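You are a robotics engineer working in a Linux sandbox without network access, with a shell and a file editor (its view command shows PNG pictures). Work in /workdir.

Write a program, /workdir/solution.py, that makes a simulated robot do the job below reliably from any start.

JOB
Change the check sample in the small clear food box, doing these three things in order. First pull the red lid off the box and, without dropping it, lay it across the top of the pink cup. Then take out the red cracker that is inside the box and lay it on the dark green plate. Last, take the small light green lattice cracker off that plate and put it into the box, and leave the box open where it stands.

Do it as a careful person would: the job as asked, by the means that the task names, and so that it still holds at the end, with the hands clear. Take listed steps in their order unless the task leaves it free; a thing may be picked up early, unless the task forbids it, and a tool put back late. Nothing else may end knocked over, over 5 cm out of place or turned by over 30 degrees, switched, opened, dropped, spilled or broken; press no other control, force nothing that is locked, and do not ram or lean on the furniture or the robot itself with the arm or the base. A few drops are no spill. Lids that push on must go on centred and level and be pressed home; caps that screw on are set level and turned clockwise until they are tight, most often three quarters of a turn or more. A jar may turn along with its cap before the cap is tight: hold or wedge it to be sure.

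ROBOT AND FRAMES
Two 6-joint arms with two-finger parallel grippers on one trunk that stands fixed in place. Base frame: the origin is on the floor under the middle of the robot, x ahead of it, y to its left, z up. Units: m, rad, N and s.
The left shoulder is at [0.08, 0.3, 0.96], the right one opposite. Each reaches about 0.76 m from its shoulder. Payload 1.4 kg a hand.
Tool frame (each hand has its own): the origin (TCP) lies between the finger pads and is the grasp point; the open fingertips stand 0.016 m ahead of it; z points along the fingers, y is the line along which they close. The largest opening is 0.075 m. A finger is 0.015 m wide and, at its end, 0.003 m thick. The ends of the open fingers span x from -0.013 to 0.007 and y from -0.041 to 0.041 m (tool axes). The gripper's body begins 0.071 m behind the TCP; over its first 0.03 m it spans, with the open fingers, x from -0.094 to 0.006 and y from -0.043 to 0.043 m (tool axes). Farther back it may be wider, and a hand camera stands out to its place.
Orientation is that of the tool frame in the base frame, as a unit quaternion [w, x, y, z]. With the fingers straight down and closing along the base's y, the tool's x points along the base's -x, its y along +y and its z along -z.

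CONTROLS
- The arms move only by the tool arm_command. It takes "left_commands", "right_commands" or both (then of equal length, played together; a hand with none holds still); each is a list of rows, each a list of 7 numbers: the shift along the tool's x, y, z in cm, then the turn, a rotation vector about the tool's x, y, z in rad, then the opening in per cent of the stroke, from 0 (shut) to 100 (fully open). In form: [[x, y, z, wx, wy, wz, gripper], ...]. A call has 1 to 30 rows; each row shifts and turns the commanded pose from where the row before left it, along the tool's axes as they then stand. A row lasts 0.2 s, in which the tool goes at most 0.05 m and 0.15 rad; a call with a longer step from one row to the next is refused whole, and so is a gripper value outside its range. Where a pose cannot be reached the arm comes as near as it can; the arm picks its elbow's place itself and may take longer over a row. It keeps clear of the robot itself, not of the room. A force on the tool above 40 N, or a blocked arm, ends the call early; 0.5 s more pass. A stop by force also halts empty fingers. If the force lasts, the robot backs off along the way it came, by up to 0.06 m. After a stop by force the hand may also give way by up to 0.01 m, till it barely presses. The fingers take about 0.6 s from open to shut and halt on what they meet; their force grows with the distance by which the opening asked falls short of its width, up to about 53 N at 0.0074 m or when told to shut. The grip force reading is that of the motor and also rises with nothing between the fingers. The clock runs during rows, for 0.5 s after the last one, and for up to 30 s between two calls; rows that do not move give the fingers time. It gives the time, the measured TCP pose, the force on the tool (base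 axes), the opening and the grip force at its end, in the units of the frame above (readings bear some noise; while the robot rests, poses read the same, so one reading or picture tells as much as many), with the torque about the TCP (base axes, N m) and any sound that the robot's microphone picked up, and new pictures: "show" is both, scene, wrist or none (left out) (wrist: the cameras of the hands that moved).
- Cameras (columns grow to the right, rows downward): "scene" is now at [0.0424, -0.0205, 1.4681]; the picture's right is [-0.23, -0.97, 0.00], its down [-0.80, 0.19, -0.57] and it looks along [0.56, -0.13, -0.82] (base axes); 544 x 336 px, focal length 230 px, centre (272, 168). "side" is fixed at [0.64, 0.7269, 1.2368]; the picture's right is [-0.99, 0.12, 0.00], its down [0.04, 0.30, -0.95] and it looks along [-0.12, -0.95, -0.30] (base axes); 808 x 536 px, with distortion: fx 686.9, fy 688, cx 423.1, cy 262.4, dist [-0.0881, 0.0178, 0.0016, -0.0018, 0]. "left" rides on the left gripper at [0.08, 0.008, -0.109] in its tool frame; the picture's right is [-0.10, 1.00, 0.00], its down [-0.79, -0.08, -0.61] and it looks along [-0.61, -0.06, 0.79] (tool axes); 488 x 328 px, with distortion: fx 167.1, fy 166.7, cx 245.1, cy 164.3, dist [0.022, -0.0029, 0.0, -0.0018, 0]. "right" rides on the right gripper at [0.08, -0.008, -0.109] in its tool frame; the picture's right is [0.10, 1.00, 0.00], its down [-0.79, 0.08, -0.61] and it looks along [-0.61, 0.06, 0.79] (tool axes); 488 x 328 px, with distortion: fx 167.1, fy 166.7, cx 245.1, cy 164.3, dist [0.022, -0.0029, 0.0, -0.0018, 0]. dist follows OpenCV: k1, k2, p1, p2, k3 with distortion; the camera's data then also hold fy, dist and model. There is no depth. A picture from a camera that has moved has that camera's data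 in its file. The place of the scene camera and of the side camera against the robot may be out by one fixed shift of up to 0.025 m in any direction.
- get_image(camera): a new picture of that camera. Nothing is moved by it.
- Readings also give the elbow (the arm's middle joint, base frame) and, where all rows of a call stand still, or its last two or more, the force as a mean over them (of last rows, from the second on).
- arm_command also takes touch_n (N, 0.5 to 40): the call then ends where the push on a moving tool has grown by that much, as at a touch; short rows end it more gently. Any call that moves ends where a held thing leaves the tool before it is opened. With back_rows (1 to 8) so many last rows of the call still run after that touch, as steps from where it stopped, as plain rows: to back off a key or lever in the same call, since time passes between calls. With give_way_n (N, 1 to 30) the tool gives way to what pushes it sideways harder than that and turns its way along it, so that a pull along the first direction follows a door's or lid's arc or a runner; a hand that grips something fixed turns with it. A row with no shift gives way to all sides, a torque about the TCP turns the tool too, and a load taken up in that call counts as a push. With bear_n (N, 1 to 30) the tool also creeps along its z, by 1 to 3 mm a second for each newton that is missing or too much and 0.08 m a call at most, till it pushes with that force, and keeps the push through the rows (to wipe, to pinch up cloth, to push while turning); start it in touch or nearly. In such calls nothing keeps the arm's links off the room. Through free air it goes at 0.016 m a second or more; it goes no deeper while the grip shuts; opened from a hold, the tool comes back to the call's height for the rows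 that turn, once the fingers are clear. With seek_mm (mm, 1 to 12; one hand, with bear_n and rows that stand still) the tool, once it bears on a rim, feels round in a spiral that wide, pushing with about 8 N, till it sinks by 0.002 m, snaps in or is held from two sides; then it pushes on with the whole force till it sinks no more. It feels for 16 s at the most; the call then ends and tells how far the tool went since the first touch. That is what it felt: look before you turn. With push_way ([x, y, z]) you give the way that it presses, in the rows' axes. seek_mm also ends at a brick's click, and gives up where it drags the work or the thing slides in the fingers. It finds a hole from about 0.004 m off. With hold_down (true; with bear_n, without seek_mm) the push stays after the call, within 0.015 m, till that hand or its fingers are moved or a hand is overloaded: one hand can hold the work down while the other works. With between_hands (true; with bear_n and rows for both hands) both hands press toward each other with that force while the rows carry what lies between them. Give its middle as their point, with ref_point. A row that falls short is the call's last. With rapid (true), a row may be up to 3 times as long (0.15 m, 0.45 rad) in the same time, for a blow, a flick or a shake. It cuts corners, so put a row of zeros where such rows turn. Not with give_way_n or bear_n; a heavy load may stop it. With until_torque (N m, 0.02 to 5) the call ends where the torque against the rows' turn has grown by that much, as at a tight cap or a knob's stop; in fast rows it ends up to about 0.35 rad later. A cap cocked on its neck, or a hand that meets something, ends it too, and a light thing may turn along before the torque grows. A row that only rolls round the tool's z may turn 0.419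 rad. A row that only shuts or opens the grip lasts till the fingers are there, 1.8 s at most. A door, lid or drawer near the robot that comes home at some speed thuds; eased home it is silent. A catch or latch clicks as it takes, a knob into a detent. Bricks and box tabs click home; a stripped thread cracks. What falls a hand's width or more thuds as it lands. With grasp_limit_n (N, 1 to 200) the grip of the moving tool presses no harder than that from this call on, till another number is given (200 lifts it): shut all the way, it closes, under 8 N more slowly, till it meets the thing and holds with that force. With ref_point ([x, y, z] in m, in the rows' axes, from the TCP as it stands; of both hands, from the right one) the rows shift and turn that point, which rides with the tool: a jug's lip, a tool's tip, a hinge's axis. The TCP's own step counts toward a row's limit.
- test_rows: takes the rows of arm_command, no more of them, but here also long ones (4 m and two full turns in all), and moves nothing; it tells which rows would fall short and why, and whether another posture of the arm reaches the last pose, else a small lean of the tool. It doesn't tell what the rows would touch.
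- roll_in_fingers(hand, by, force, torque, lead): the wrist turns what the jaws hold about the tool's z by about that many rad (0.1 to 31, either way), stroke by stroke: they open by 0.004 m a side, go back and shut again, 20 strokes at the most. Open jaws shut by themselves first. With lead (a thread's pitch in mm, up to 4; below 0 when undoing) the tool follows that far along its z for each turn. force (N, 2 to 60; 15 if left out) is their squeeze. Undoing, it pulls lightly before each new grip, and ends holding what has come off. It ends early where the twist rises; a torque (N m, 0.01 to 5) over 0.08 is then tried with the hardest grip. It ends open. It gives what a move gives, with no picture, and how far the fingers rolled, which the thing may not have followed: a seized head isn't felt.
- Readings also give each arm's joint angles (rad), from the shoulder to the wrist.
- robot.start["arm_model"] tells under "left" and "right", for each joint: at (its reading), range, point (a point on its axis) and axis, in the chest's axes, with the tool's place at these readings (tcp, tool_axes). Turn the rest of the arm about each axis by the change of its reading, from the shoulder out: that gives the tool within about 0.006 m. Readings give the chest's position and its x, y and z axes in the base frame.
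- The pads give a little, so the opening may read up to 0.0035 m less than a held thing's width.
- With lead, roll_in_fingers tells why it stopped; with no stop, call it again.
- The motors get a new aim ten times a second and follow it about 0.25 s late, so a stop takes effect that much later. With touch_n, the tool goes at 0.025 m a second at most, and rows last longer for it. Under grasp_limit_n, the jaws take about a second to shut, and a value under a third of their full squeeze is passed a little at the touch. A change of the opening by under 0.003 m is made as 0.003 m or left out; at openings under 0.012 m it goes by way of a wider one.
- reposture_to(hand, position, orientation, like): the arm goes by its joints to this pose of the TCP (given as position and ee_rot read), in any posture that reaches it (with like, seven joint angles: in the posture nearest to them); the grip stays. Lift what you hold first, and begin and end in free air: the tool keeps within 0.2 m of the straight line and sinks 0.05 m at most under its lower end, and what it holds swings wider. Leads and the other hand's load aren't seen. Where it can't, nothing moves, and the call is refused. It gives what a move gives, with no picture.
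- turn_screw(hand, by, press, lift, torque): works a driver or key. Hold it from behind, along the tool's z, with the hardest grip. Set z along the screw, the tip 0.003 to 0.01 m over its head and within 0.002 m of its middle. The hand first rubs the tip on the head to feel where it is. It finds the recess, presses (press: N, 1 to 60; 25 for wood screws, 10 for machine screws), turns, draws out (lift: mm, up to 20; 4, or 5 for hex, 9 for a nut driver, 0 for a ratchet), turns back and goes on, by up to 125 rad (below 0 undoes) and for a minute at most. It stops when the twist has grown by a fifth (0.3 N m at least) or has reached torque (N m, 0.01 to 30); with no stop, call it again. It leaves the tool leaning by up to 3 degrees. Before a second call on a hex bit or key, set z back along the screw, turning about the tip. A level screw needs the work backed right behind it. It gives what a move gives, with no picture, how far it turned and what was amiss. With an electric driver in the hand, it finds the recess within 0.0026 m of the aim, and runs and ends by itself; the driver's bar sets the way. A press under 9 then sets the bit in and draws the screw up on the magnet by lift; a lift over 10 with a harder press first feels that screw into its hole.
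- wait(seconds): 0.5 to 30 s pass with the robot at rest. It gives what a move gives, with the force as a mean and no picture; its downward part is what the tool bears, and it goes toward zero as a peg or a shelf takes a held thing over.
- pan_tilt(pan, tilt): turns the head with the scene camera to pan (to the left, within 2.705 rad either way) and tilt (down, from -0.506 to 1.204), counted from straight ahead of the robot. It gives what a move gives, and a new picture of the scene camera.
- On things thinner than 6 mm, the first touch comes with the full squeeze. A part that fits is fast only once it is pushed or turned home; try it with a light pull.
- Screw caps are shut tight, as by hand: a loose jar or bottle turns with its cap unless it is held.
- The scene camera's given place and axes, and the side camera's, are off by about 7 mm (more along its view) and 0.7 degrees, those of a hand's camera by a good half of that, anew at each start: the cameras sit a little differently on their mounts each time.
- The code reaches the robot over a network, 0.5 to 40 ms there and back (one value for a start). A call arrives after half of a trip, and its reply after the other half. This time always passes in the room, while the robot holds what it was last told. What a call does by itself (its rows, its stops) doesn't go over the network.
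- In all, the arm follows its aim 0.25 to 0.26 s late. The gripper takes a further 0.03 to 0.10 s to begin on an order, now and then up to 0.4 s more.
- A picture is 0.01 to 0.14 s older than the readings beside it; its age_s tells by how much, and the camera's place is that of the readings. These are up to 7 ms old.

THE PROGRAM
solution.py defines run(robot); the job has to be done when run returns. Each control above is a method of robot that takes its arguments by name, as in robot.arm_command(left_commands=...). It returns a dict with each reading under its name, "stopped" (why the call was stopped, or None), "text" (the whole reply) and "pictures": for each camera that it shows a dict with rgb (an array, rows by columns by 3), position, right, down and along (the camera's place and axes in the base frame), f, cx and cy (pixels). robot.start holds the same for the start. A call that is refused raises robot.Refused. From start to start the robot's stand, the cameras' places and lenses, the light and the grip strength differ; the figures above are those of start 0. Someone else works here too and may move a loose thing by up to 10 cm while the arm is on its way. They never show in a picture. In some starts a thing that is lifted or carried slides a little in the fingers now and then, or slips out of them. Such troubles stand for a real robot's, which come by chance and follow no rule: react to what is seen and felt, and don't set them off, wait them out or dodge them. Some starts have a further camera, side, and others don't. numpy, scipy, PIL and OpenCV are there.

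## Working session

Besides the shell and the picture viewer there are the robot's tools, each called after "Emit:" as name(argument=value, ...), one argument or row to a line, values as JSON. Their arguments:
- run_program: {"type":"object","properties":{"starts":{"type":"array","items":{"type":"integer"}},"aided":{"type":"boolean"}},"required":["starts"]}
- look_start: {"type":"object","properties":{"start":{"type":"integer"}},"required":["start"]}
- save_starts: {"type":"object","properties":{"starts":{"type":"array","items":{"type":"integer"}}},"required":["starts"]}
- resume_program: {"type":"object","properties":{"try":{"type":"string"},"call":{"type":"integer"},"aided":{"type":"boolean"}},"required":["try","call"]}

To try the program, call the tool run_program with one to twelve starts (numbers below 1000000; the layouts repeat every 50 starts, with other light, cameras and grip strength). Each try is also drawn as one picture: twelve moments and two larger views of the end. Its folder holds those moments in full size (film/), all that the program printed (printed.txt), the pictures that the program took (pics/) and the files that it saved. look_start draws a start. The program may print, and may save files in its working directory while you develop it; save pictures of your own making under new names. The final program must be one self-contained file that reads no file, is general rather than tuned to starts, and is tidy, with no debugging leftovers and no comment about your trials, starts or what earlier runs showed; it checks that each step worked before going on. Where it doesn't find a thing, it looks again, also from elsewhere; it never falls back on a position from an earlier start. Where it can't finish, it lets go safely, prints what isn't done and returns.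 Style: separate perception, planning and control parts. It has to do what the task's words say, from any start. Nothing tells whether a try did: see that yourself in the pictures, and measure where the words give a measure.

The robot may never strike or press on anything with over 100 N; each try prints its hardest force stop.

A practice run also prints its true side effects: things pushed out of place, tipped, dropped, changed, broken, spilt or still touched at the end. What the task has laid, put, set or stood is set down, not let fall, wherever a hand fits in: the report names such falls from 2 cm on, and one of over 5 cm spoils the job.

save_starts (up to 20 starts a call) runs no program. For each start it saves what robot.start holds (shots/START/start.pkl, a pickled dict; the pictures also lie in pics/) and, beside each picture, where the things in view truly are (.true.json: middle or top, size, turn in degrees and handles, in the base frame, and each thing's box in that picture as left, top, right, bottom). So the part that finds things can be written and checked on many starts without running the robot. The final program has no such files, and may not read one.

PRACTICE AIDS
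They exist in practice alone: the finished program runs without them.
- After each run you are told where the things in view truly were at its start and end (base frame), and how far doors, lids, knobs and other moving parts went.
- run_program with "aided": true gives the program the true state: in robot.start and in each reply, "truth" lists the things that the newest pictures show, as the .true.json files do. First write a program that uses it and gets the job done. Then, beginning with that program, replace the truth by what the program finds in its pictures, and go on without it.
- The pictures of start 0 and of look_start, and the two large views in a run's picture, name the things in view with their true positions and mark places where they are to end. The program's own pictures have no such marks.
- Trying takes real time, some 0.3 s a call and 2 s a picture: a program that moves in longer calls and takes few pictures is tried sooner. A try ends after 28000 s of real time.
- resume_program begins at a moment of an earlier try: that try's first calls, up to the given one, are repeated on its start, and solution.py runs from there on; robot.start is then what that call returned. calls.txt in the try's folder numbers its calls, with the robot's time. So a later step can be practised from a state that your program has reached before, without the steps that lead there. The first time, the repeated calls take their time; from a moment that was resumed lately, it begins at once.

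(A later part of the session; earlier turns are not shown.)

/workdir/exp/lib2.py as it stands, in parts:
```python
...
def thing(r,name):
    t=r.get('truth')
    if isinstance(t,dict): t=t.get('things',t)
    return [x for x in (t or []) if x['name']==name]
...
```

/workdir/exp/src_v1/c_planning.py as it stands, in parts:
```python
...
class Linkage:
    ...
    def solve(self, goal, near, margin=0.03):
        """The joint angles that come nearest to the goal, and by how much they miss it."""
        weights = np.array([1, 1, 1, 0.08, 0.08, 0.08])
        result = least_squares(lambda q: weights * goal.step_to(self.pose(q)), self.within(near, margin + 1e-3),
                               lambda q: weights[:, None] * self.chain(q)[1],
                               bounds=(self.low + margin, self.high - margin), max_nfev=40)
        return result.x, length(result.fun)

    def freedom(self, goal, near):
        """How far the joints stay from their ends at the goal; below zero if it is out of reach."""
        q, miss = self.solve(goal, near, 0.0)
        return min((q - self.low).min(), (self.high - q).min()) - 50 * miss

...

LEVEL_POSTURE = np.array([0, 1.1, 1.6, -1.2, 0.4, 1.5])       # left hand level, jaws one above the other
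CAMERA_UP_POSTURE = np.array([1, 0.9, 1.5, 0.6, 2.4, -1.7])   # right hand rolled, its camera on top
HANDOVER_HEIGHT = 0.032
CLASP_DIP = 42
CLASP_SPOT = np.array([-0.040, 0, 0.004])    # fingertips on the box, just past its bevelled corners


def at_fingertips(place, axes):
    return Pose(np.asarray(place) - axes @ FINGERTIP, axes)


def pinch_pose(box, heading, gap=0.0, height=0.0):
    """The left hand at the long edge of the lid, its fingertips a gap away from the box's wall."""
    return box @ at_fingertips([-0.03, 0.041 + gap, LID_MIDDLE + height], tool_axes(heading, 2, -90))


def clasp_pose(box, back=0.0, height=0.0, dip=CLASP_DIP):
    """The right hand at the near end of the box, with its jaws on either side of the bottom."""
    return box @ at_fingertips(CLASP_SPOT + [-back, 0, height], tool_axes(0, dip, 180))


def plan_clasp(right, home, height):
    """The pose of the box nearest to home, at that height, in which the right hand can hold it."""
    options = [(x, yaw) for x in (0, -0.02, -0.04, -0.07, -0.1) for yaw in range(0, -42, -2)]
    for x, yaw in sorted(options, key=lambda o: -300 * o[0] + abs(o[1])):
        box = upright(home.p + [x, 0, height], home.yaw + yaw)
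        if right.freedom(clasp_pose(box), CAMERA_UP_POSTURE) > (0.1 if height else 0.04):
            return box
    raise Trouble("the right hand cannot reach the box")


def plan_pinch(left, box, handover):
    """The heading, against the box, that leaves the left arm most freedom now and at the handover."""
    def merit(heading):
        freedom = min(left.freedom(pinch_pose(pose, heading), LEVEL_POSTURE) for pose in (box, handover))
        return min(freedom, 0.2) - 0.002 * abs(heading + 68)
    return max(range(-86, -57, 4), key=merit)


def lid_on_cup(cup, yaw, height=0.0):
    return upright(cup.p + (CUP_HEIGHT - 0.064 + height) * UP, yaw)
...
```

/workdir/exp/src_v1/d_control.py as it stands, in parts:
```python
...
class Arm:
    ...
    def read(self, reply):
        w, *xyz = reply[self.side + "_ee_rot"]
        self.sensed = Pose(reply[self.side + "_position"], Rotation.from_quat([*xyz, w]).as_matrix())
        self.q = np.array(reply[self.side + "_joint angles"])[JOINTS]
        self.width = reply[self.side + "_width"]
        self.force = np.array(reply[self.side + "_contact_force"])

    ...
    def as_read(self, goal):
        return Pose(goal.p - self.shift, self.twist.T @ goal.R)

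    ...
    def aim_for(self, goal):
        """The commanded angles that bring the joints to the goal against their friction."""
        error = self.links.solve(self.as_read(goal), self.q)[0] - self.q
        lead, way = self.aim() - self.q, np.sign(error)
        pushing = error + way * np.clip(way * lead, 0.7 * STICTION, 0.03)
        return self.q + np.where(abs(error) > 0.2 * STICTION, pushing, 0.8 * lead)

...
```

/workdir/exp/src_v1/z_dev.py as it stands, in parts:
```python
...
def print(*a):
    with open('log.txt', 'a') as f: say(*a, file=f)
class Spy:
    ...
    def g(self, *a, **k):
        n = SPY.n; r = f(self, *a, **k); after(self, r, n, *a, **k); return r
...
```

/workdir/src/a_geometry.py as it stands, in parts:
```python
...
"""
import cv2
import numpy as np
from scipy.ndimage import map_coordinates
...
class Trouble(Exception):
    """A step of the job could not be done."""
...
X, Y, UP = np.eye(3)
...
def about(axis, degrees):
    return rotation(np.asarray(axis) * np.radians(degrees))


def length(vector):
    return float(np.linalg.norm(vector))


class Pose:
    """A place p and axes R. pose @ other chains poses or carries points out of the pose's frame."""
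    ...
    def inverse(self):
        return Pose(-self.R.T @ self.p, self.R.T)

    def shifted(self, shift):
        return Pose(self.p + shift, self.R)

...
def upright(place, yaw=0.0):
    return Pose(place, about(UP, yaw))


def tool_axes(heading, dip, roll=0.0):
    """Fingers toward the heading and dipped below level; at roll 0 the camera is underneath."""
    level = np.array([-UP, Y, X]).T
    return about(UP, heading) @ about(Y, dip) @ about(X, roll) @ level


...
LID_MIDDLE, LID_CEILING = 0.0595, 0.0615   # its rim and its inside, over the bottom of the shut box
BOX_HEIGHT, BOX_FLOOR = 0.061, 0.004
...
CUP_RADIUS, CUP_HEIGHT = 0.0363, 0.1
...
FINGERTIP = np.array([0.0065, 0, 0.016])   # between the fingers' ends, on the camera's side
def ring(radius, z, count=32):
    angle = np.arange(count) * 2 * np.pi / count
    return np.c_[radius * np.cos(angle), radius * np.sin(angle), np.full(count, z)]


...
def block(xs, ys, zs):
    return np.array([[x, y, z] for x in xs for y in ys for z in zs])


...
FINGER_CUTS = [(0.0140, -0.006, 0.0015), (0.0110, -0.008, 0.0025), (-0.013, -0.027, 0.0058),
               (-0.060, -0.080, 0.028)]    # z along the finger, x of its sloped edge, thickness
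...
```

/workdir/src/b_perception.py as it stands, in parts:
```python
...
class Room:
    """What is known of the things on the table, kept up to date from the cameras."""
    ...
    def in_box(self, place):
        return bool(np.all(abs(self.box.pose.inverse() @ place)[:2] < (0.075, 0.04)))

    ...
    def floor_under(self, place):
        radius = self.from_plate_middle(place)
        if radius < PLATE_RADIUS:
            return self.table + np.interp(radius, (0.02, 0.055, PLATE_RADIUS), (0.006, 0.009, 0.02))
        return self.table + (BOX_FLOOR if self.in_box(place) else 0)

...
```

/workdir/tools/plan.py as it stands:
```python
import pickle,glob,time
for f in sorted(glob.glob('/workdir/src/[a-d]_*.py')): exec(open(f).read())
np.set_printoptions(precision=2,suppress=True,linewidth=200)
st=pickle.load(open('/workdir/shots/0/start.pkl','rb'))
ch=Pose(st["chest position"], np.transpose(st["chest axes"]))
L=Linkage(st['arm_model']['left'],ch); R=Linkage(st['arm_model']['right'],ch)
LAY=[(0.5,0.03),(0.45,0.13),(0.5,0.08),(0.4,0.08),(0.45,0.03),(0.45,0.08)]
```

View /workdir/view/a.png

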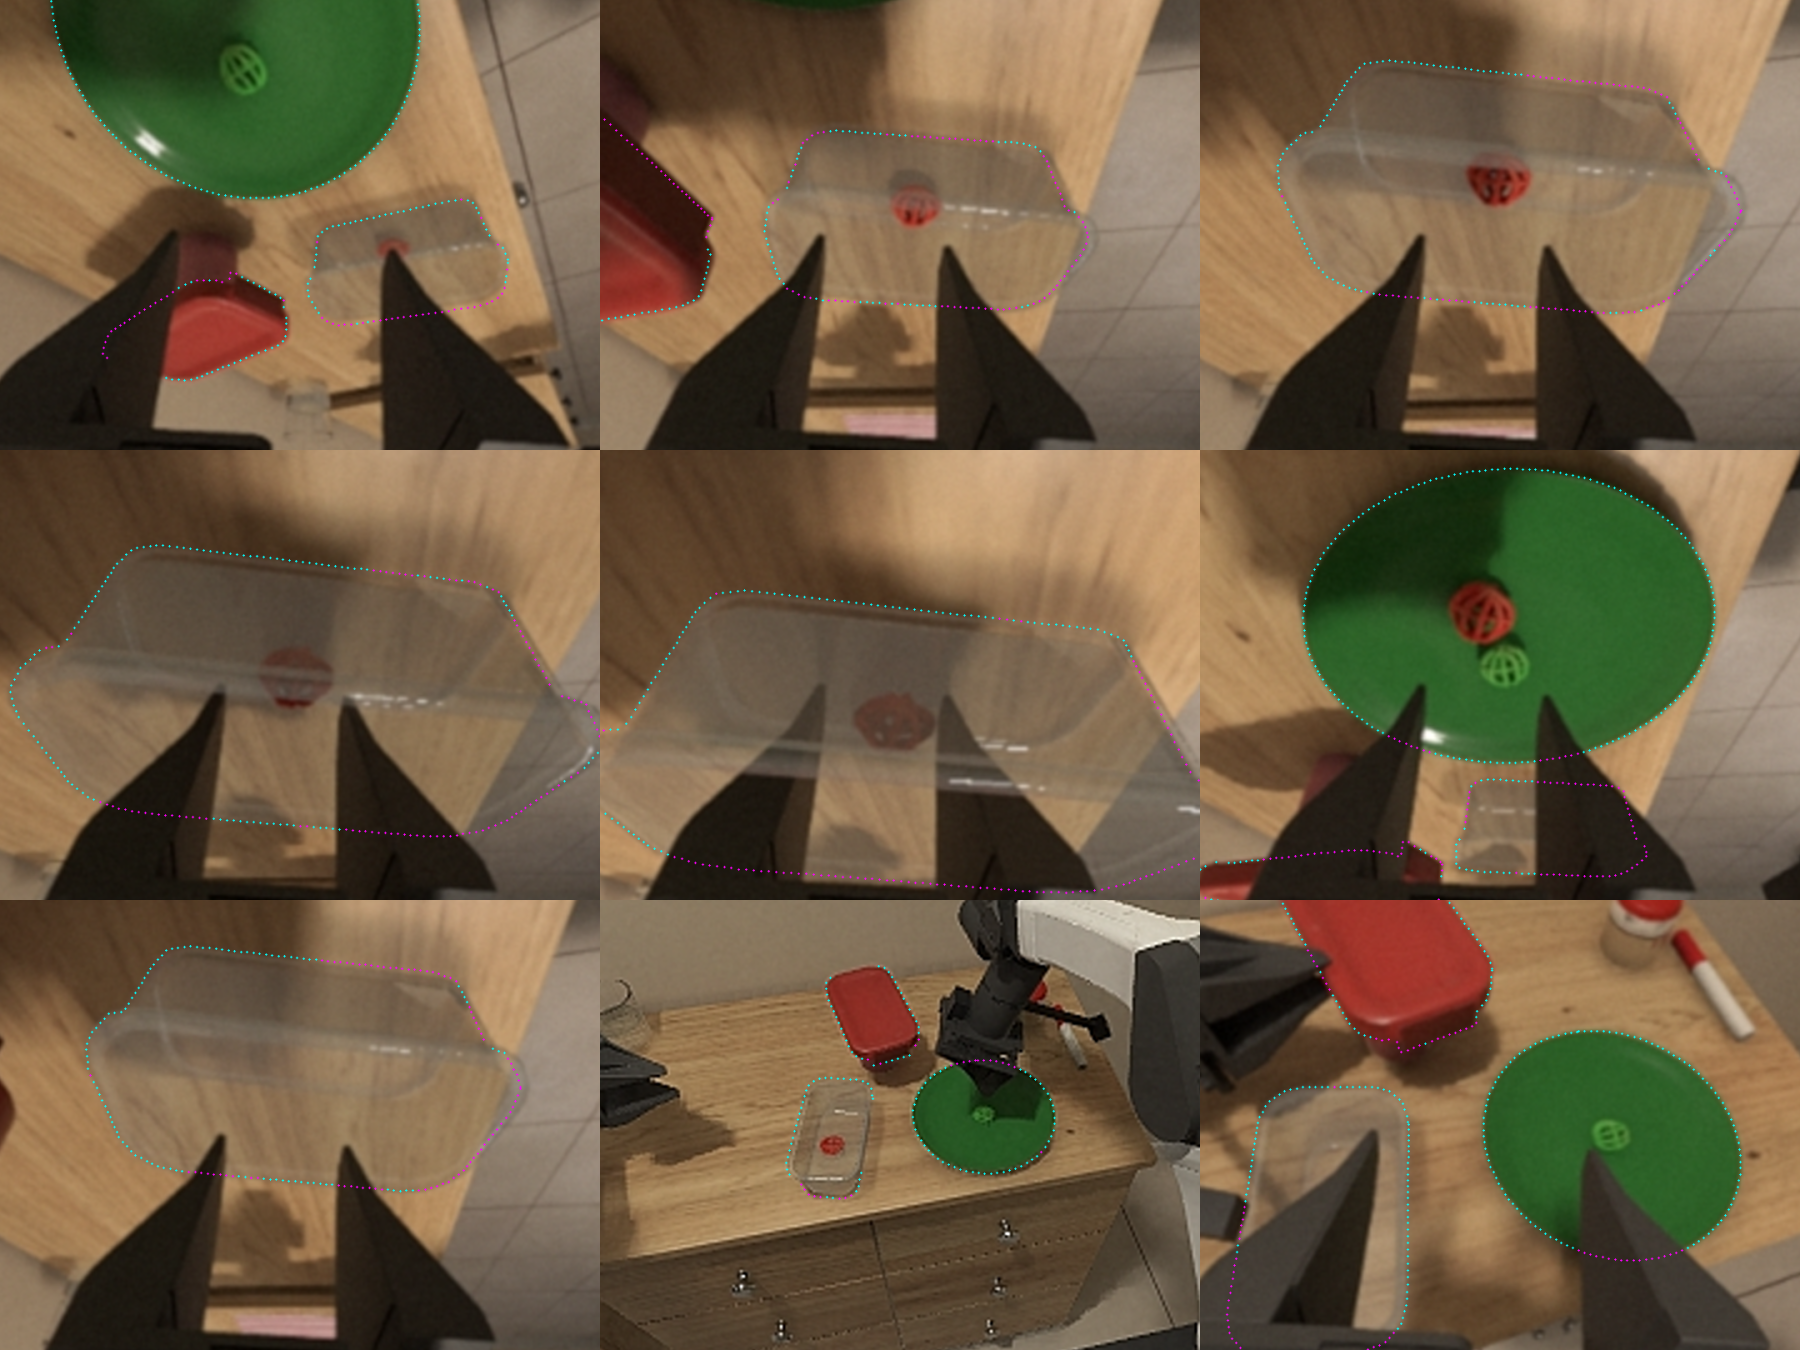

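```bash
cd /workdir && python3 - <<'E'
c=open('src/c_planning.py').read()
c=c.replace("weights = np.array([1, 1, 1, 0.08, 0.08, 0.08])","weights = np.array([1, 1, 1, 0.05, 0.05, 0.05])")
c=c[:c.index('LEVEL_POSTURE = ')]+'''LEVEL_POSTURE = np.array([0, 1.1, 1.6, -1.2, 0.4, 1.5])       # left hand level, jaws one above the other
CAMERA_UP_POSTURE = np.array([1, 0.9, 1.5, 0.6, 2.4, -1.7])   # right hand rolled, its camera on top
DOWN_POSTURE = np.array([0.5, 0.9, 1.2, 0.9, 1.4, -0.5])      # right hand pointing down
HANDOVER_HEIGHT = 0.032
NEAREST_CLASP = 0.415                        # with the box any nearer, the right wrist meets the trunk
CLASP_SPOT = np.array([-0.040, 0, 0.004])    # fingertips on the box, just past its bevelled corners
CRACKER_OPENING = 0.043


def at_fingertips(place, axes):
    return Pose(np.asarray(place) - axes @ FINGERTIP, axes)


def drawn_back(pose, distance):
    return pose.shifted(-distance * pose.R[:, 2])


def pinch_pose(box, heading, dip, gap=0.0, height=0.0):
    """The left hand at the long edge of the lid, its fingertips a gap away from the box's wall."""
    return box @ at_fingertips([-0.03, 0.041 + gap, LID_MIDDLE + height], tool_axes(heading, dip, -90))


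def clasp_pose(box, back=0.0, height=0.0, dip=42):
    """The right hand at the near end of the box, with its jaws on either side of the bottom."""
    return box @ at_fingertips(CLASP_SPOT + [-back, 0, height], tool_axes(0, dip, 180))


def plan_lookout(right, place):
    """A pose from which the right hand, camera on top, overlooks a box at that place."""
    poses = [clasp_pose(upright(place - 0.03 * Y, yaw), 0.055, 0.125, 34) for yaw in range(0, -44, -4)]
    return max(poses, key=lambda pose: min(0.1, right.freedom(pose, CAMERA_UP_POSTURE)))


def plan_clasp(right, home, height):
    """The pose of the box nearest to home, at that height, in which the right hand can hold it."""
    options = [(x, yaw) for x in (0, -0.02, -0.04, -0.07, -0.1) for yaw in range(0, -42, -2)]
    for x, yaw in sorted(options, key=lambda o: -300 * o[0] + abs(o[1])):
        place = np.maximum(home.p + [x, 0, height], [NEAREST_CLASP + 0.3 * height, -np.inf, 0])
        box = upright(place, home.yaw + yaw)
        if right.freedom(clasp_pose(box), CAMERA_UP_POSTURE) > (0.1 if height else 0.04):
            return box
    raise Trouble("the right hand cannot reach the box")


def plan_pinch(left, box, handover):
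    """Heading and dip at the lid: as square and level as the left wrist allows, then and at the handover."""
    def bend(heading):
        q, _ = left.solve(pinch_pose(handover, heading, 0), LEVEL_POSTURE)
        return q[4] if q[3] < 0 else 0
    heading = max(range(-78, -57, 4), key=lambda heading: min(0.22, bend(heading)))
    return heading, max((2, 4, 6), key=lambda dip: min(0, left.freedom(pinch_pose(box, heading, dip), LEVEL_POSTURE)))


def gap_to(thing, points):
    """How far the points stay from the block that bounds a thing; below zero inside it."""
    corners, local = np.vstack(thing.parts), thing.pose.inverse() @ points
    return np.maximum(corners.min(0) - local, local - corners.max(0)).max(1).min()


def gap_to_walls(box, points):
    """How far the points that are inside the open box stay from its flaring walls."""
    x, y, z = abs(box.pose.inverse() @ points).T
    gaps = np.minimum.reduce([0.035 - y, 0.07 - x, (0.083 - x - y) / np.sqrt(2)]) + 0.004 * z / BOX_HEIGHT
    return gaps[z < BOX_HEIGHT + 0.002].min()


def lid_on_cup(cup, yaw, height=0.0):
    return upright(cup.p + (CUP_HEIGHT - LID_CEILING + height) * UP, yaw)


def plan_lid_yaw(left, grip, room):
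    """The turn of the lid on the cup that the left arm reaches well, with its hand clear of the box."""
    def merit(yaw):
        hand = lid_on_cup(room.cup.pose, yaw) @ grip
        freedom = min(left.freedom(hand.shifted(height * UP), LEVEL_POSTURE) for height in (0, 0.03))
        return min(freedom, 0.12) + 10 * min(gap_to(room.box, hand @ hand_points(0.034)), 0.015) - 2e-4 * abs(yaw)
    return max(range(-30, 61, 5), key=merit)


def plan_reach(right, place, room):
    """The right hand with its fingertips round a place on some floor, clear of everything else."""
    inside, hand = room.in_box(place), hand_points(CRACKER_OPENING)
    heading = 90 + room.box.pose.yaw if inside else 75
    turns = (0, -8, -16, 8) if inside else (0, -20, 20, -40, -60)
    options = []
    for turn, dip, lean, aside in product(turns, range(86, 53, -4), (0, 7), (0, 0.004, -0.004, 0.007, -0.007)):
        axes = about(tool_axes(heading, 0)[:, 1], 0) @ about(about(UP, heading) @ X, -lean) @ tool_axes(heading + turn, dip)
        pose = Pose(place + 0.003 * UP + about(UP, heading + turn) @ X * aside - 0.014 * axes[:, 2], axes)
        points = pose @ hand
        gap = min(gap_to_walls(room.box, points) if inside else gap_to(room.box, points),
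                  gap_to(room.lid, points) - 0.005, gap_to(room.cup, points) - 0.005)
        cost = 0.003 * lean + 0.0005 * abs(turn) + 0.002 * abs(dip - 70) + 12 * abs(aside)
        options.append((25 * min(gap, 0.007) - cost, pose))
    options.sort(key=lambda option: -option[0])
    best = (-np.inf, None)
    for merit, pose in options:
        if merit < best[0]:
            break
        merit += 0.5 * min(0, right.freedom(pose, DOWN_POSTURE) - 0.4)
        best = max(best, (merit, pose), key=lambda option: option[0])
    return best[1]


def plan_spot_on_plate(room, taken):
    """A place on the plate's floor, away from what lies there already and from the cup."""
    spots = room.plate.pose.p + np.vstack([ring(0.025, 0, 12), ring(0.045, 0, 12)])
    merit = lambda spot: (min(length((spot - taken)[:2]), 0.045) + 0.3 * min(length(spot - room.cup.pose.p), 0.2)
                          - 0.05 * length(spot - room.box.pose.p))
    spot = max(spots, key=merit)
    return np.r_[spot[:2], room.floor_under(spot)]

'''
c=c.replace("about(tool_axes(heading, 0)[:, 1], 0) @ ","")
open('src/c_planning.py','w').write(c)
a=open('src/a_geometry.py').read()
a=a.replace('import cv2\n','from itertools import product\n\nimport cv2\n')
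a=a.rstrip('\n')+'''


def hand_points(opening):
    """Points on the edges of the fingers, the gripper's body and the camera, in tool axes."""
    cuts = np.array(FINGER_CUTS)[::-1].T
    z = np.linspace(cuts[0, 0], cuts[0, -1], 38)
    slope, thickness = np.interp(z, cuts[0], cuts[1]), np.interp(z, cuts[0], cuts[2])
    fingers = [np.c_[x, side * (opening / 2 + t), z] for side in (1, -1)
               for x, t in ((np.full_like(z, FINGERTIP[0]), thickness), (slope, 0.4 * thickness))]
    body = block(np.linspace(-0.094, 0.006, 11), np.linspace(-0.05, 0.05, 11), (-0.071, -0.086, -0.101))
    camera = block((0.065, 0.095), (-0.02, 0.02), (-0.095, -0.125))
    return np.vstack(fingers + [body, camera])

'''
open('src/a_geometry.py','w').write(a)
d=open('src/d_control.py').read()
d=d.replace('''    def freedom(self, goal, near):''','''    def solve(self, goal, near):
        return self.links.solve(self.as_read(goal), near)

    def freedom(self, goal, near):''')
d=d.replace("self.links.solve(self.as_read(goal), self.q)[0]","self.solve(goal, self.q)[0]")
open('src/d_control.py','w').write(d)
E
cat > /tmp/p2.py <<'E'
exec(open('/workdir/tools/plan.py').read())
for c in LAY:
    home=upright([*c,0.8]); r=Room(); r.plate.pose=upright(home.p+[0.01,-0.21,0]); r.cup.pose=upright(home.p+[0.16,-0.08,0])
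    ho=plan_clasp(R,home,0.032); h,d=plan_pinch(L,home,ho); r.box.pose=plan_clasp(R,home,0)
    grip=pinch_pose(Pose(),h,1); yaw=plan_lid_yaw(L,grip,r); r.lid.pose=lid_on_cup(r.cup.pose,yaw)
    lo=plan_lookout(R,home.p)
    print(c,'look',round(np.degrees(np.arctan2(lo.R[1,2],lo.R[0,2]))),'handover',ho.p,round(ho.yaw),'pinch',h,d,L.freedom(pinch_pose(home,h,d),LEVEL_POSTURE).round(2),'box',r.box.pose.p,round(r.box.pose.yaw),'lidyaw',yaw,'gap',gap_to(r.box,r.lid.pose@grip@hand_points(0.034)).round(3),L.solve(r.lid.pose@grip,LEVEL_POSTURE))
    print('   gaps by yaw',[(y,round(1e3*gap_to(r.box,lid_on_cup(r.cup.pose,y)@grip@hand_points(0.034))),round(L.freedom(lid_on_cup(r.cup.pose,y)@grip,LEVEL_POSTURE),2)) for y in range(-30,50,10)].__repr__().replace('np.float64',''))
    spot=plan_spot_on_plate(r,r.plate.pose.p)
    for name,p in [('c',r.box.pose@[0,0,0.004]),('-y',r.box.pose@[0,-0.019,0.004]),('+y',r.box.pose@[0,0.019,0.004]),('+x',r.box.pose@[0.03,0,0.004]),('green',r.plate.pose@[0,0,0.006]),('spot',spot)]:
        t=time.time(); g=plan_reach(R,p,r); t=time.time()-t; P=g@hand_points(0.043)
        print('    ',name,f'{t:.2f}s',g.R[:,2],'aside',(g@[0,0,0.014]-p)*1e3,'wall',round(1e3*(gap_to_walls(r.box,P) if r.in_box(p) else gap_to(r.box,P)),1),'lid',round(1e3*gap_to(r.lid,P),1),'free',round(R.freedom(g,DOWN_POSTURE),2),'hover',round(R.freedom(drawn_back(g,0.09),DOWN_POSTURE),2), (spot-r.plate.pose.p)*1e3 if name=='spot' else '')
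E
python3 /tmp/p2.py
```

```text
(0.5, 0.03) look -16 handover [0.5  0.03 0.83] -18 pinch -62 2 0.04 box [0.5  0.03 0.8 ] -16 lidyaw -10 gap 0.019 (array([ 0.2 ,  1.37,  0.88, -0.65,  0.51,  1.54]), 3.3739211548422305e-11)
   gaps by yaw [(-30, 55, (-0.56)), (-20, 31, (0.01)), (-10, 19, (0.48)), (0, 6, (0.51)), (10, -7, (0.5)), (20, -11, (0.45)), (30, -11, (0.39)), (40, -11, (0.36))]
     c 0.06s [ 0.09  0.33 -0.94] aside [0. 0. 3.] wall 12.1 lid 33.5 free 0.5 hover 0.3 
     -y 0.17s [ 0.08  0.26 -0.96] aside [1.93 6.73 3.  ] wall 4.3 lid 33.5 free 0.39 hover 0.05 
     +y 0.06s [ 0.11  0.39 -0.91] aside [-1.93 -6.73  3.  ] wall 5.2 lid 33.5 free 0.61 hover 0.44 
     +x 0.07s [ 0.16  0.31 -0.94] aside [0.56 3.96 3.  ] wall 4.5 lid 15.3 free 0.48 hover 0.32 
     green 0.08s [ 0.09  0.33 -0.94] aside [0. 0. 3.] wall 94.0 lid 45.7 free 0.7 hover 0.43 
     spot 0.08s [ 0.09  0.33 -0.94] aside [0. 0. 3.] wall 83.1 lid 35.5 free 0.81 hover 0.53 [-38.97  22.5    8.14]
(0.45, 0.13) look -4 handover [0.45 0.13 0.83] -8 pinch -58 6 0.13 box [0.45 0.13 0.8 ] -6 lidyaw -10 gap 0.019 (array([ 0.03,  1.09,  1.51, -0.98,  0.42,  1.53]), 2.230099417029334e-10)
   gaps by yaw [(-30, 40, (0.03)), (-20, 19, (0.2)), (-10, 19, (0.38)), (0, -1, (0.4)), (10, -11, (0.28)), (20, -11, (0.18)), (30, -11, (0.11)), (40, -11, (0.07))]
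     c 0.09s [ 0.2   0.32 -0.93] aside [0. 0. 3.] wall 6.2 lid 47.5 free 0.48 hover 0.45 
     -y 0.64s [ 0.15  0.26 -0.95] aside [0. 0. 3.] wall -5.3 lid 43.2 free 0.38 hover 0.23 
     +y 0.07s [ 0.15  0.39 -0.91] aside [-0.73 -6.96  3.  ] wall 2.8 lid 44.2 free 0.52 hover 0.52 
     +x 0.43s [ 0.11  0.26 -0.96] aside [0. 0. 3.] wall 5.0 lid 11.9 free -0.13 hover -0.13 
     green 0.07s [ 0.09  0.33 -0.94] aside [0. 0. 3.] wall 96.5 lid 45.7 free 0.83 hover 0.57 
     spot 0.07s [ 0.09  0.33 -0.94] aside [0. 0. 3.] wall 78.1 lid 35.5 free 0.91 hover 0.64 [-38.97  22.5    8.14]
(0.5, 0.08) look -12 handover [0.5  0.08 0.83] -14 pinch -58 4 0.09 box [0.5  0.08 0.8 ] -12 lidyaw -10 gap 0.018 (array([ 0.12,  1.27,  1.1 , -0.76,  0.5 ,  1.54]), 2.471336400064203e-12)
   gaps by yaw [(-30, 45, (-0.28)), (-20, 21, (0.28)), (-10, 18, (0.47)), (0, 1, (0.51)), (10, -11, (0.47)), (20, -11, (0.37)), (30, -11, (0.31)), (40, -11, (0.28))]
     c 0.09s [ 0.23  0.3  -0.93] aside [0. 0. 3.] wall 6.2 lid 43.4 free 0.45 hover 0.44 
     -y 0.67s [ 0.21  0.23 -0.95] aside [0. 0. 3.] wall -6.5 lid 41.2 free 0.43 hover 0.3 
     +y 0.07s [ 0.19  0.37 -0.91] aside [-1.46 -6.85  3.  ] wall 2.8 lid 46.6 free 0.5 hover 0.51 
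     +x 0.50s [ 0.13  0.25 -0.96] aside [0. 0. 3.] wall 5.0 lid 13.8 free -0.14 hover -0.15 
     green 0.08s [ 0.09  0.33 -0.94] aside [0. 0. 3.] wall 96.5 lid 45.7 free 0.7 hover 0.44 
     spot 0.07s [ 0.09  0.33 -0.94] aside [0. 0. 3.] wall 82.6 lid 35.5 free 0.81 hover 0.54 [-38.97  22.5    8.14]
(0.4, 0.08) look 0 handover [0.42 0.08 0.83] -6 pinch -66 6 0.02 box [0.41 0.08 0.8 ] -4 lidyaw -10 gap 0.017 (array([ 0.13,  1.04,  1.63, -1.05,  0.38,  1.53]), 7.137525733525519e-12)
   gaps by yaw [(-30, 49, (-0.01)), (-20, 31, (0.16)), (-10, 17, (0.34)), (0, 0, (0.34)), (10, -11, (0.22)), (20, -11, (0.12)), (30, -11, (0.05)), (40, -11, (0.01))]
     c 0.06s [ 0.02  0.34 -0.94] aside [0. 0. 3.] wall 12.1 lid 17.8 free 0.67 hover 0.45 
     -y 0.07s [ 0.01  0.14 -0.99] aside [0. 0. 3.] wall 5.8 lid 18.2 free 0.34 hover -0.05 
     +y 0.06s [ 0.03  0.41 -0.91] aside [-0.49 -6.98  3.  ] wall 5.2 lid 18.3 free 0.75 hover 0.55 
     +x 0.06s [ 0.21  0.25 -0.94] aside [0. 0. 3.] wall -1.0 lid 4.2 free 0.69 hover 0.52 
     green 0.08s [ 0.09  0.33 -0.94] aside [0. 0. 3.] wall 97.1 lid 45.7 free 0.96 hover 0.66 
     spot 0.07s [ 0.09  0.33 -0.94] aside [0. 0. 3.] wall 77.4 lid 35.5 free 1.03 hover 0.71 [-38.97  22.5    8.14]
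(0.45, 0.03) look -8 handover [0.45 0.03 0.83] -12 pinch -70 4 0.09 box [0.45 0.03 0.8 ] -10 lidyaw 0 gap 0.015 (array([ 0.23,  1.13,  1.42, -0.95,  0.58,  1.54]), 1.7037011278121045e-10)
   gaps by yaw [(-30, 63, (-0.29)), (-20, 44, (0.17)), (-10, 19, (0.35)), (0, 15, (0.52)), (10, -1, (0.45)), (20, -11, (0.35)), (30, -11, (0.28)), (40, -11, (0.24))]
     c 0.05s [ 0.06  0.34 -0.94] aside [0. 0. 3.] wall 12.1 lid 25.8 free 0.7 hover 0.48 
     -y 0.06s [ 0.02  0.14 -0.99] aside [0. 0. 3.] wall 5.8 lid 25.8 free 0.4 hover 0.06 
     +y 0.06s [ 0.07  0.4  -0.91] aside [-1.22 -6.89  3.  ] wall 5.2 lid 25.8 free 0.78 hover 0.58 
     +x 0.05s [ 0.16  0.25 -0.95] aside [0. 0. 3.] wall 2.8 lid 9.7 free 0.67 hover 0.47 
     green 0.08s [ 0.09  0.33 -0.94] aside [0. 0. 3.] wall 96.7 lid 30.8 free 0.84 hover 0.55 
     spot 0.08s [ 0.09  0.33 -0.94] aside [0. 0. 3.] wall 81.3 lid 40.8 free 0.93 hover 0.62 [-38.97  22.5    8.14]
(0.45, 0.08) look -8 handover [0.45 0.08 0.83] -10 pinch -62 6 0.11 box [0.45 0.08 0.8 ] -8 lidyaw -10 gap 0.019 (array([ 0.13,  1.14,  1.39, -0.92,  0.44,  1.53]), 6.761991144284547e-14)
   gaps by yaw [(-30, 49, (0.05)), (-20, 27, (0.22)), (-10, 19, (0.4)), (0, 6, (0.46)), (10, -11, (0.34)), (20, -11, (0.24)), (30, -11, (0.18)), (40, -11, (0.14))]
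     c 0.06s [ 0.05  0.34 -0.94] aside [0. 0. 3.] wall 12.1 lid 35.4 free 0.54 hover 0.33 
     -y 0.15s [ 0.04  0.27 -0.96] aside [0.97 6.93 3.  ] wall 4.3 lid 35.3 free 0.44 hover 0.17 
     +y 0.06s [ 0.06  0.4  -0.91] aside [-0.97 -6.93  3.  ] wall 5.2 lid 35.6 free 0.64 hover 0.46 
     +x 0.06s [ 0.12  0.26 -0.96] aside [0. 0. 3.] wall 5.0 lid 12.4 free 0.35 hover 0.09 
     green 0.07s [ 0.09  0.33 -0.94] aside [0. 0. 3.] wall 96.7 lid 45.7 free 0.85 hover 0.57 
     spot 0.07s [ 0.09  0.33 -0.94] aside [0. 0. 3.] wall 79.8 lid 35.5 free 0.93 hover 0.64 [-38.97  22.5    8.14]
```

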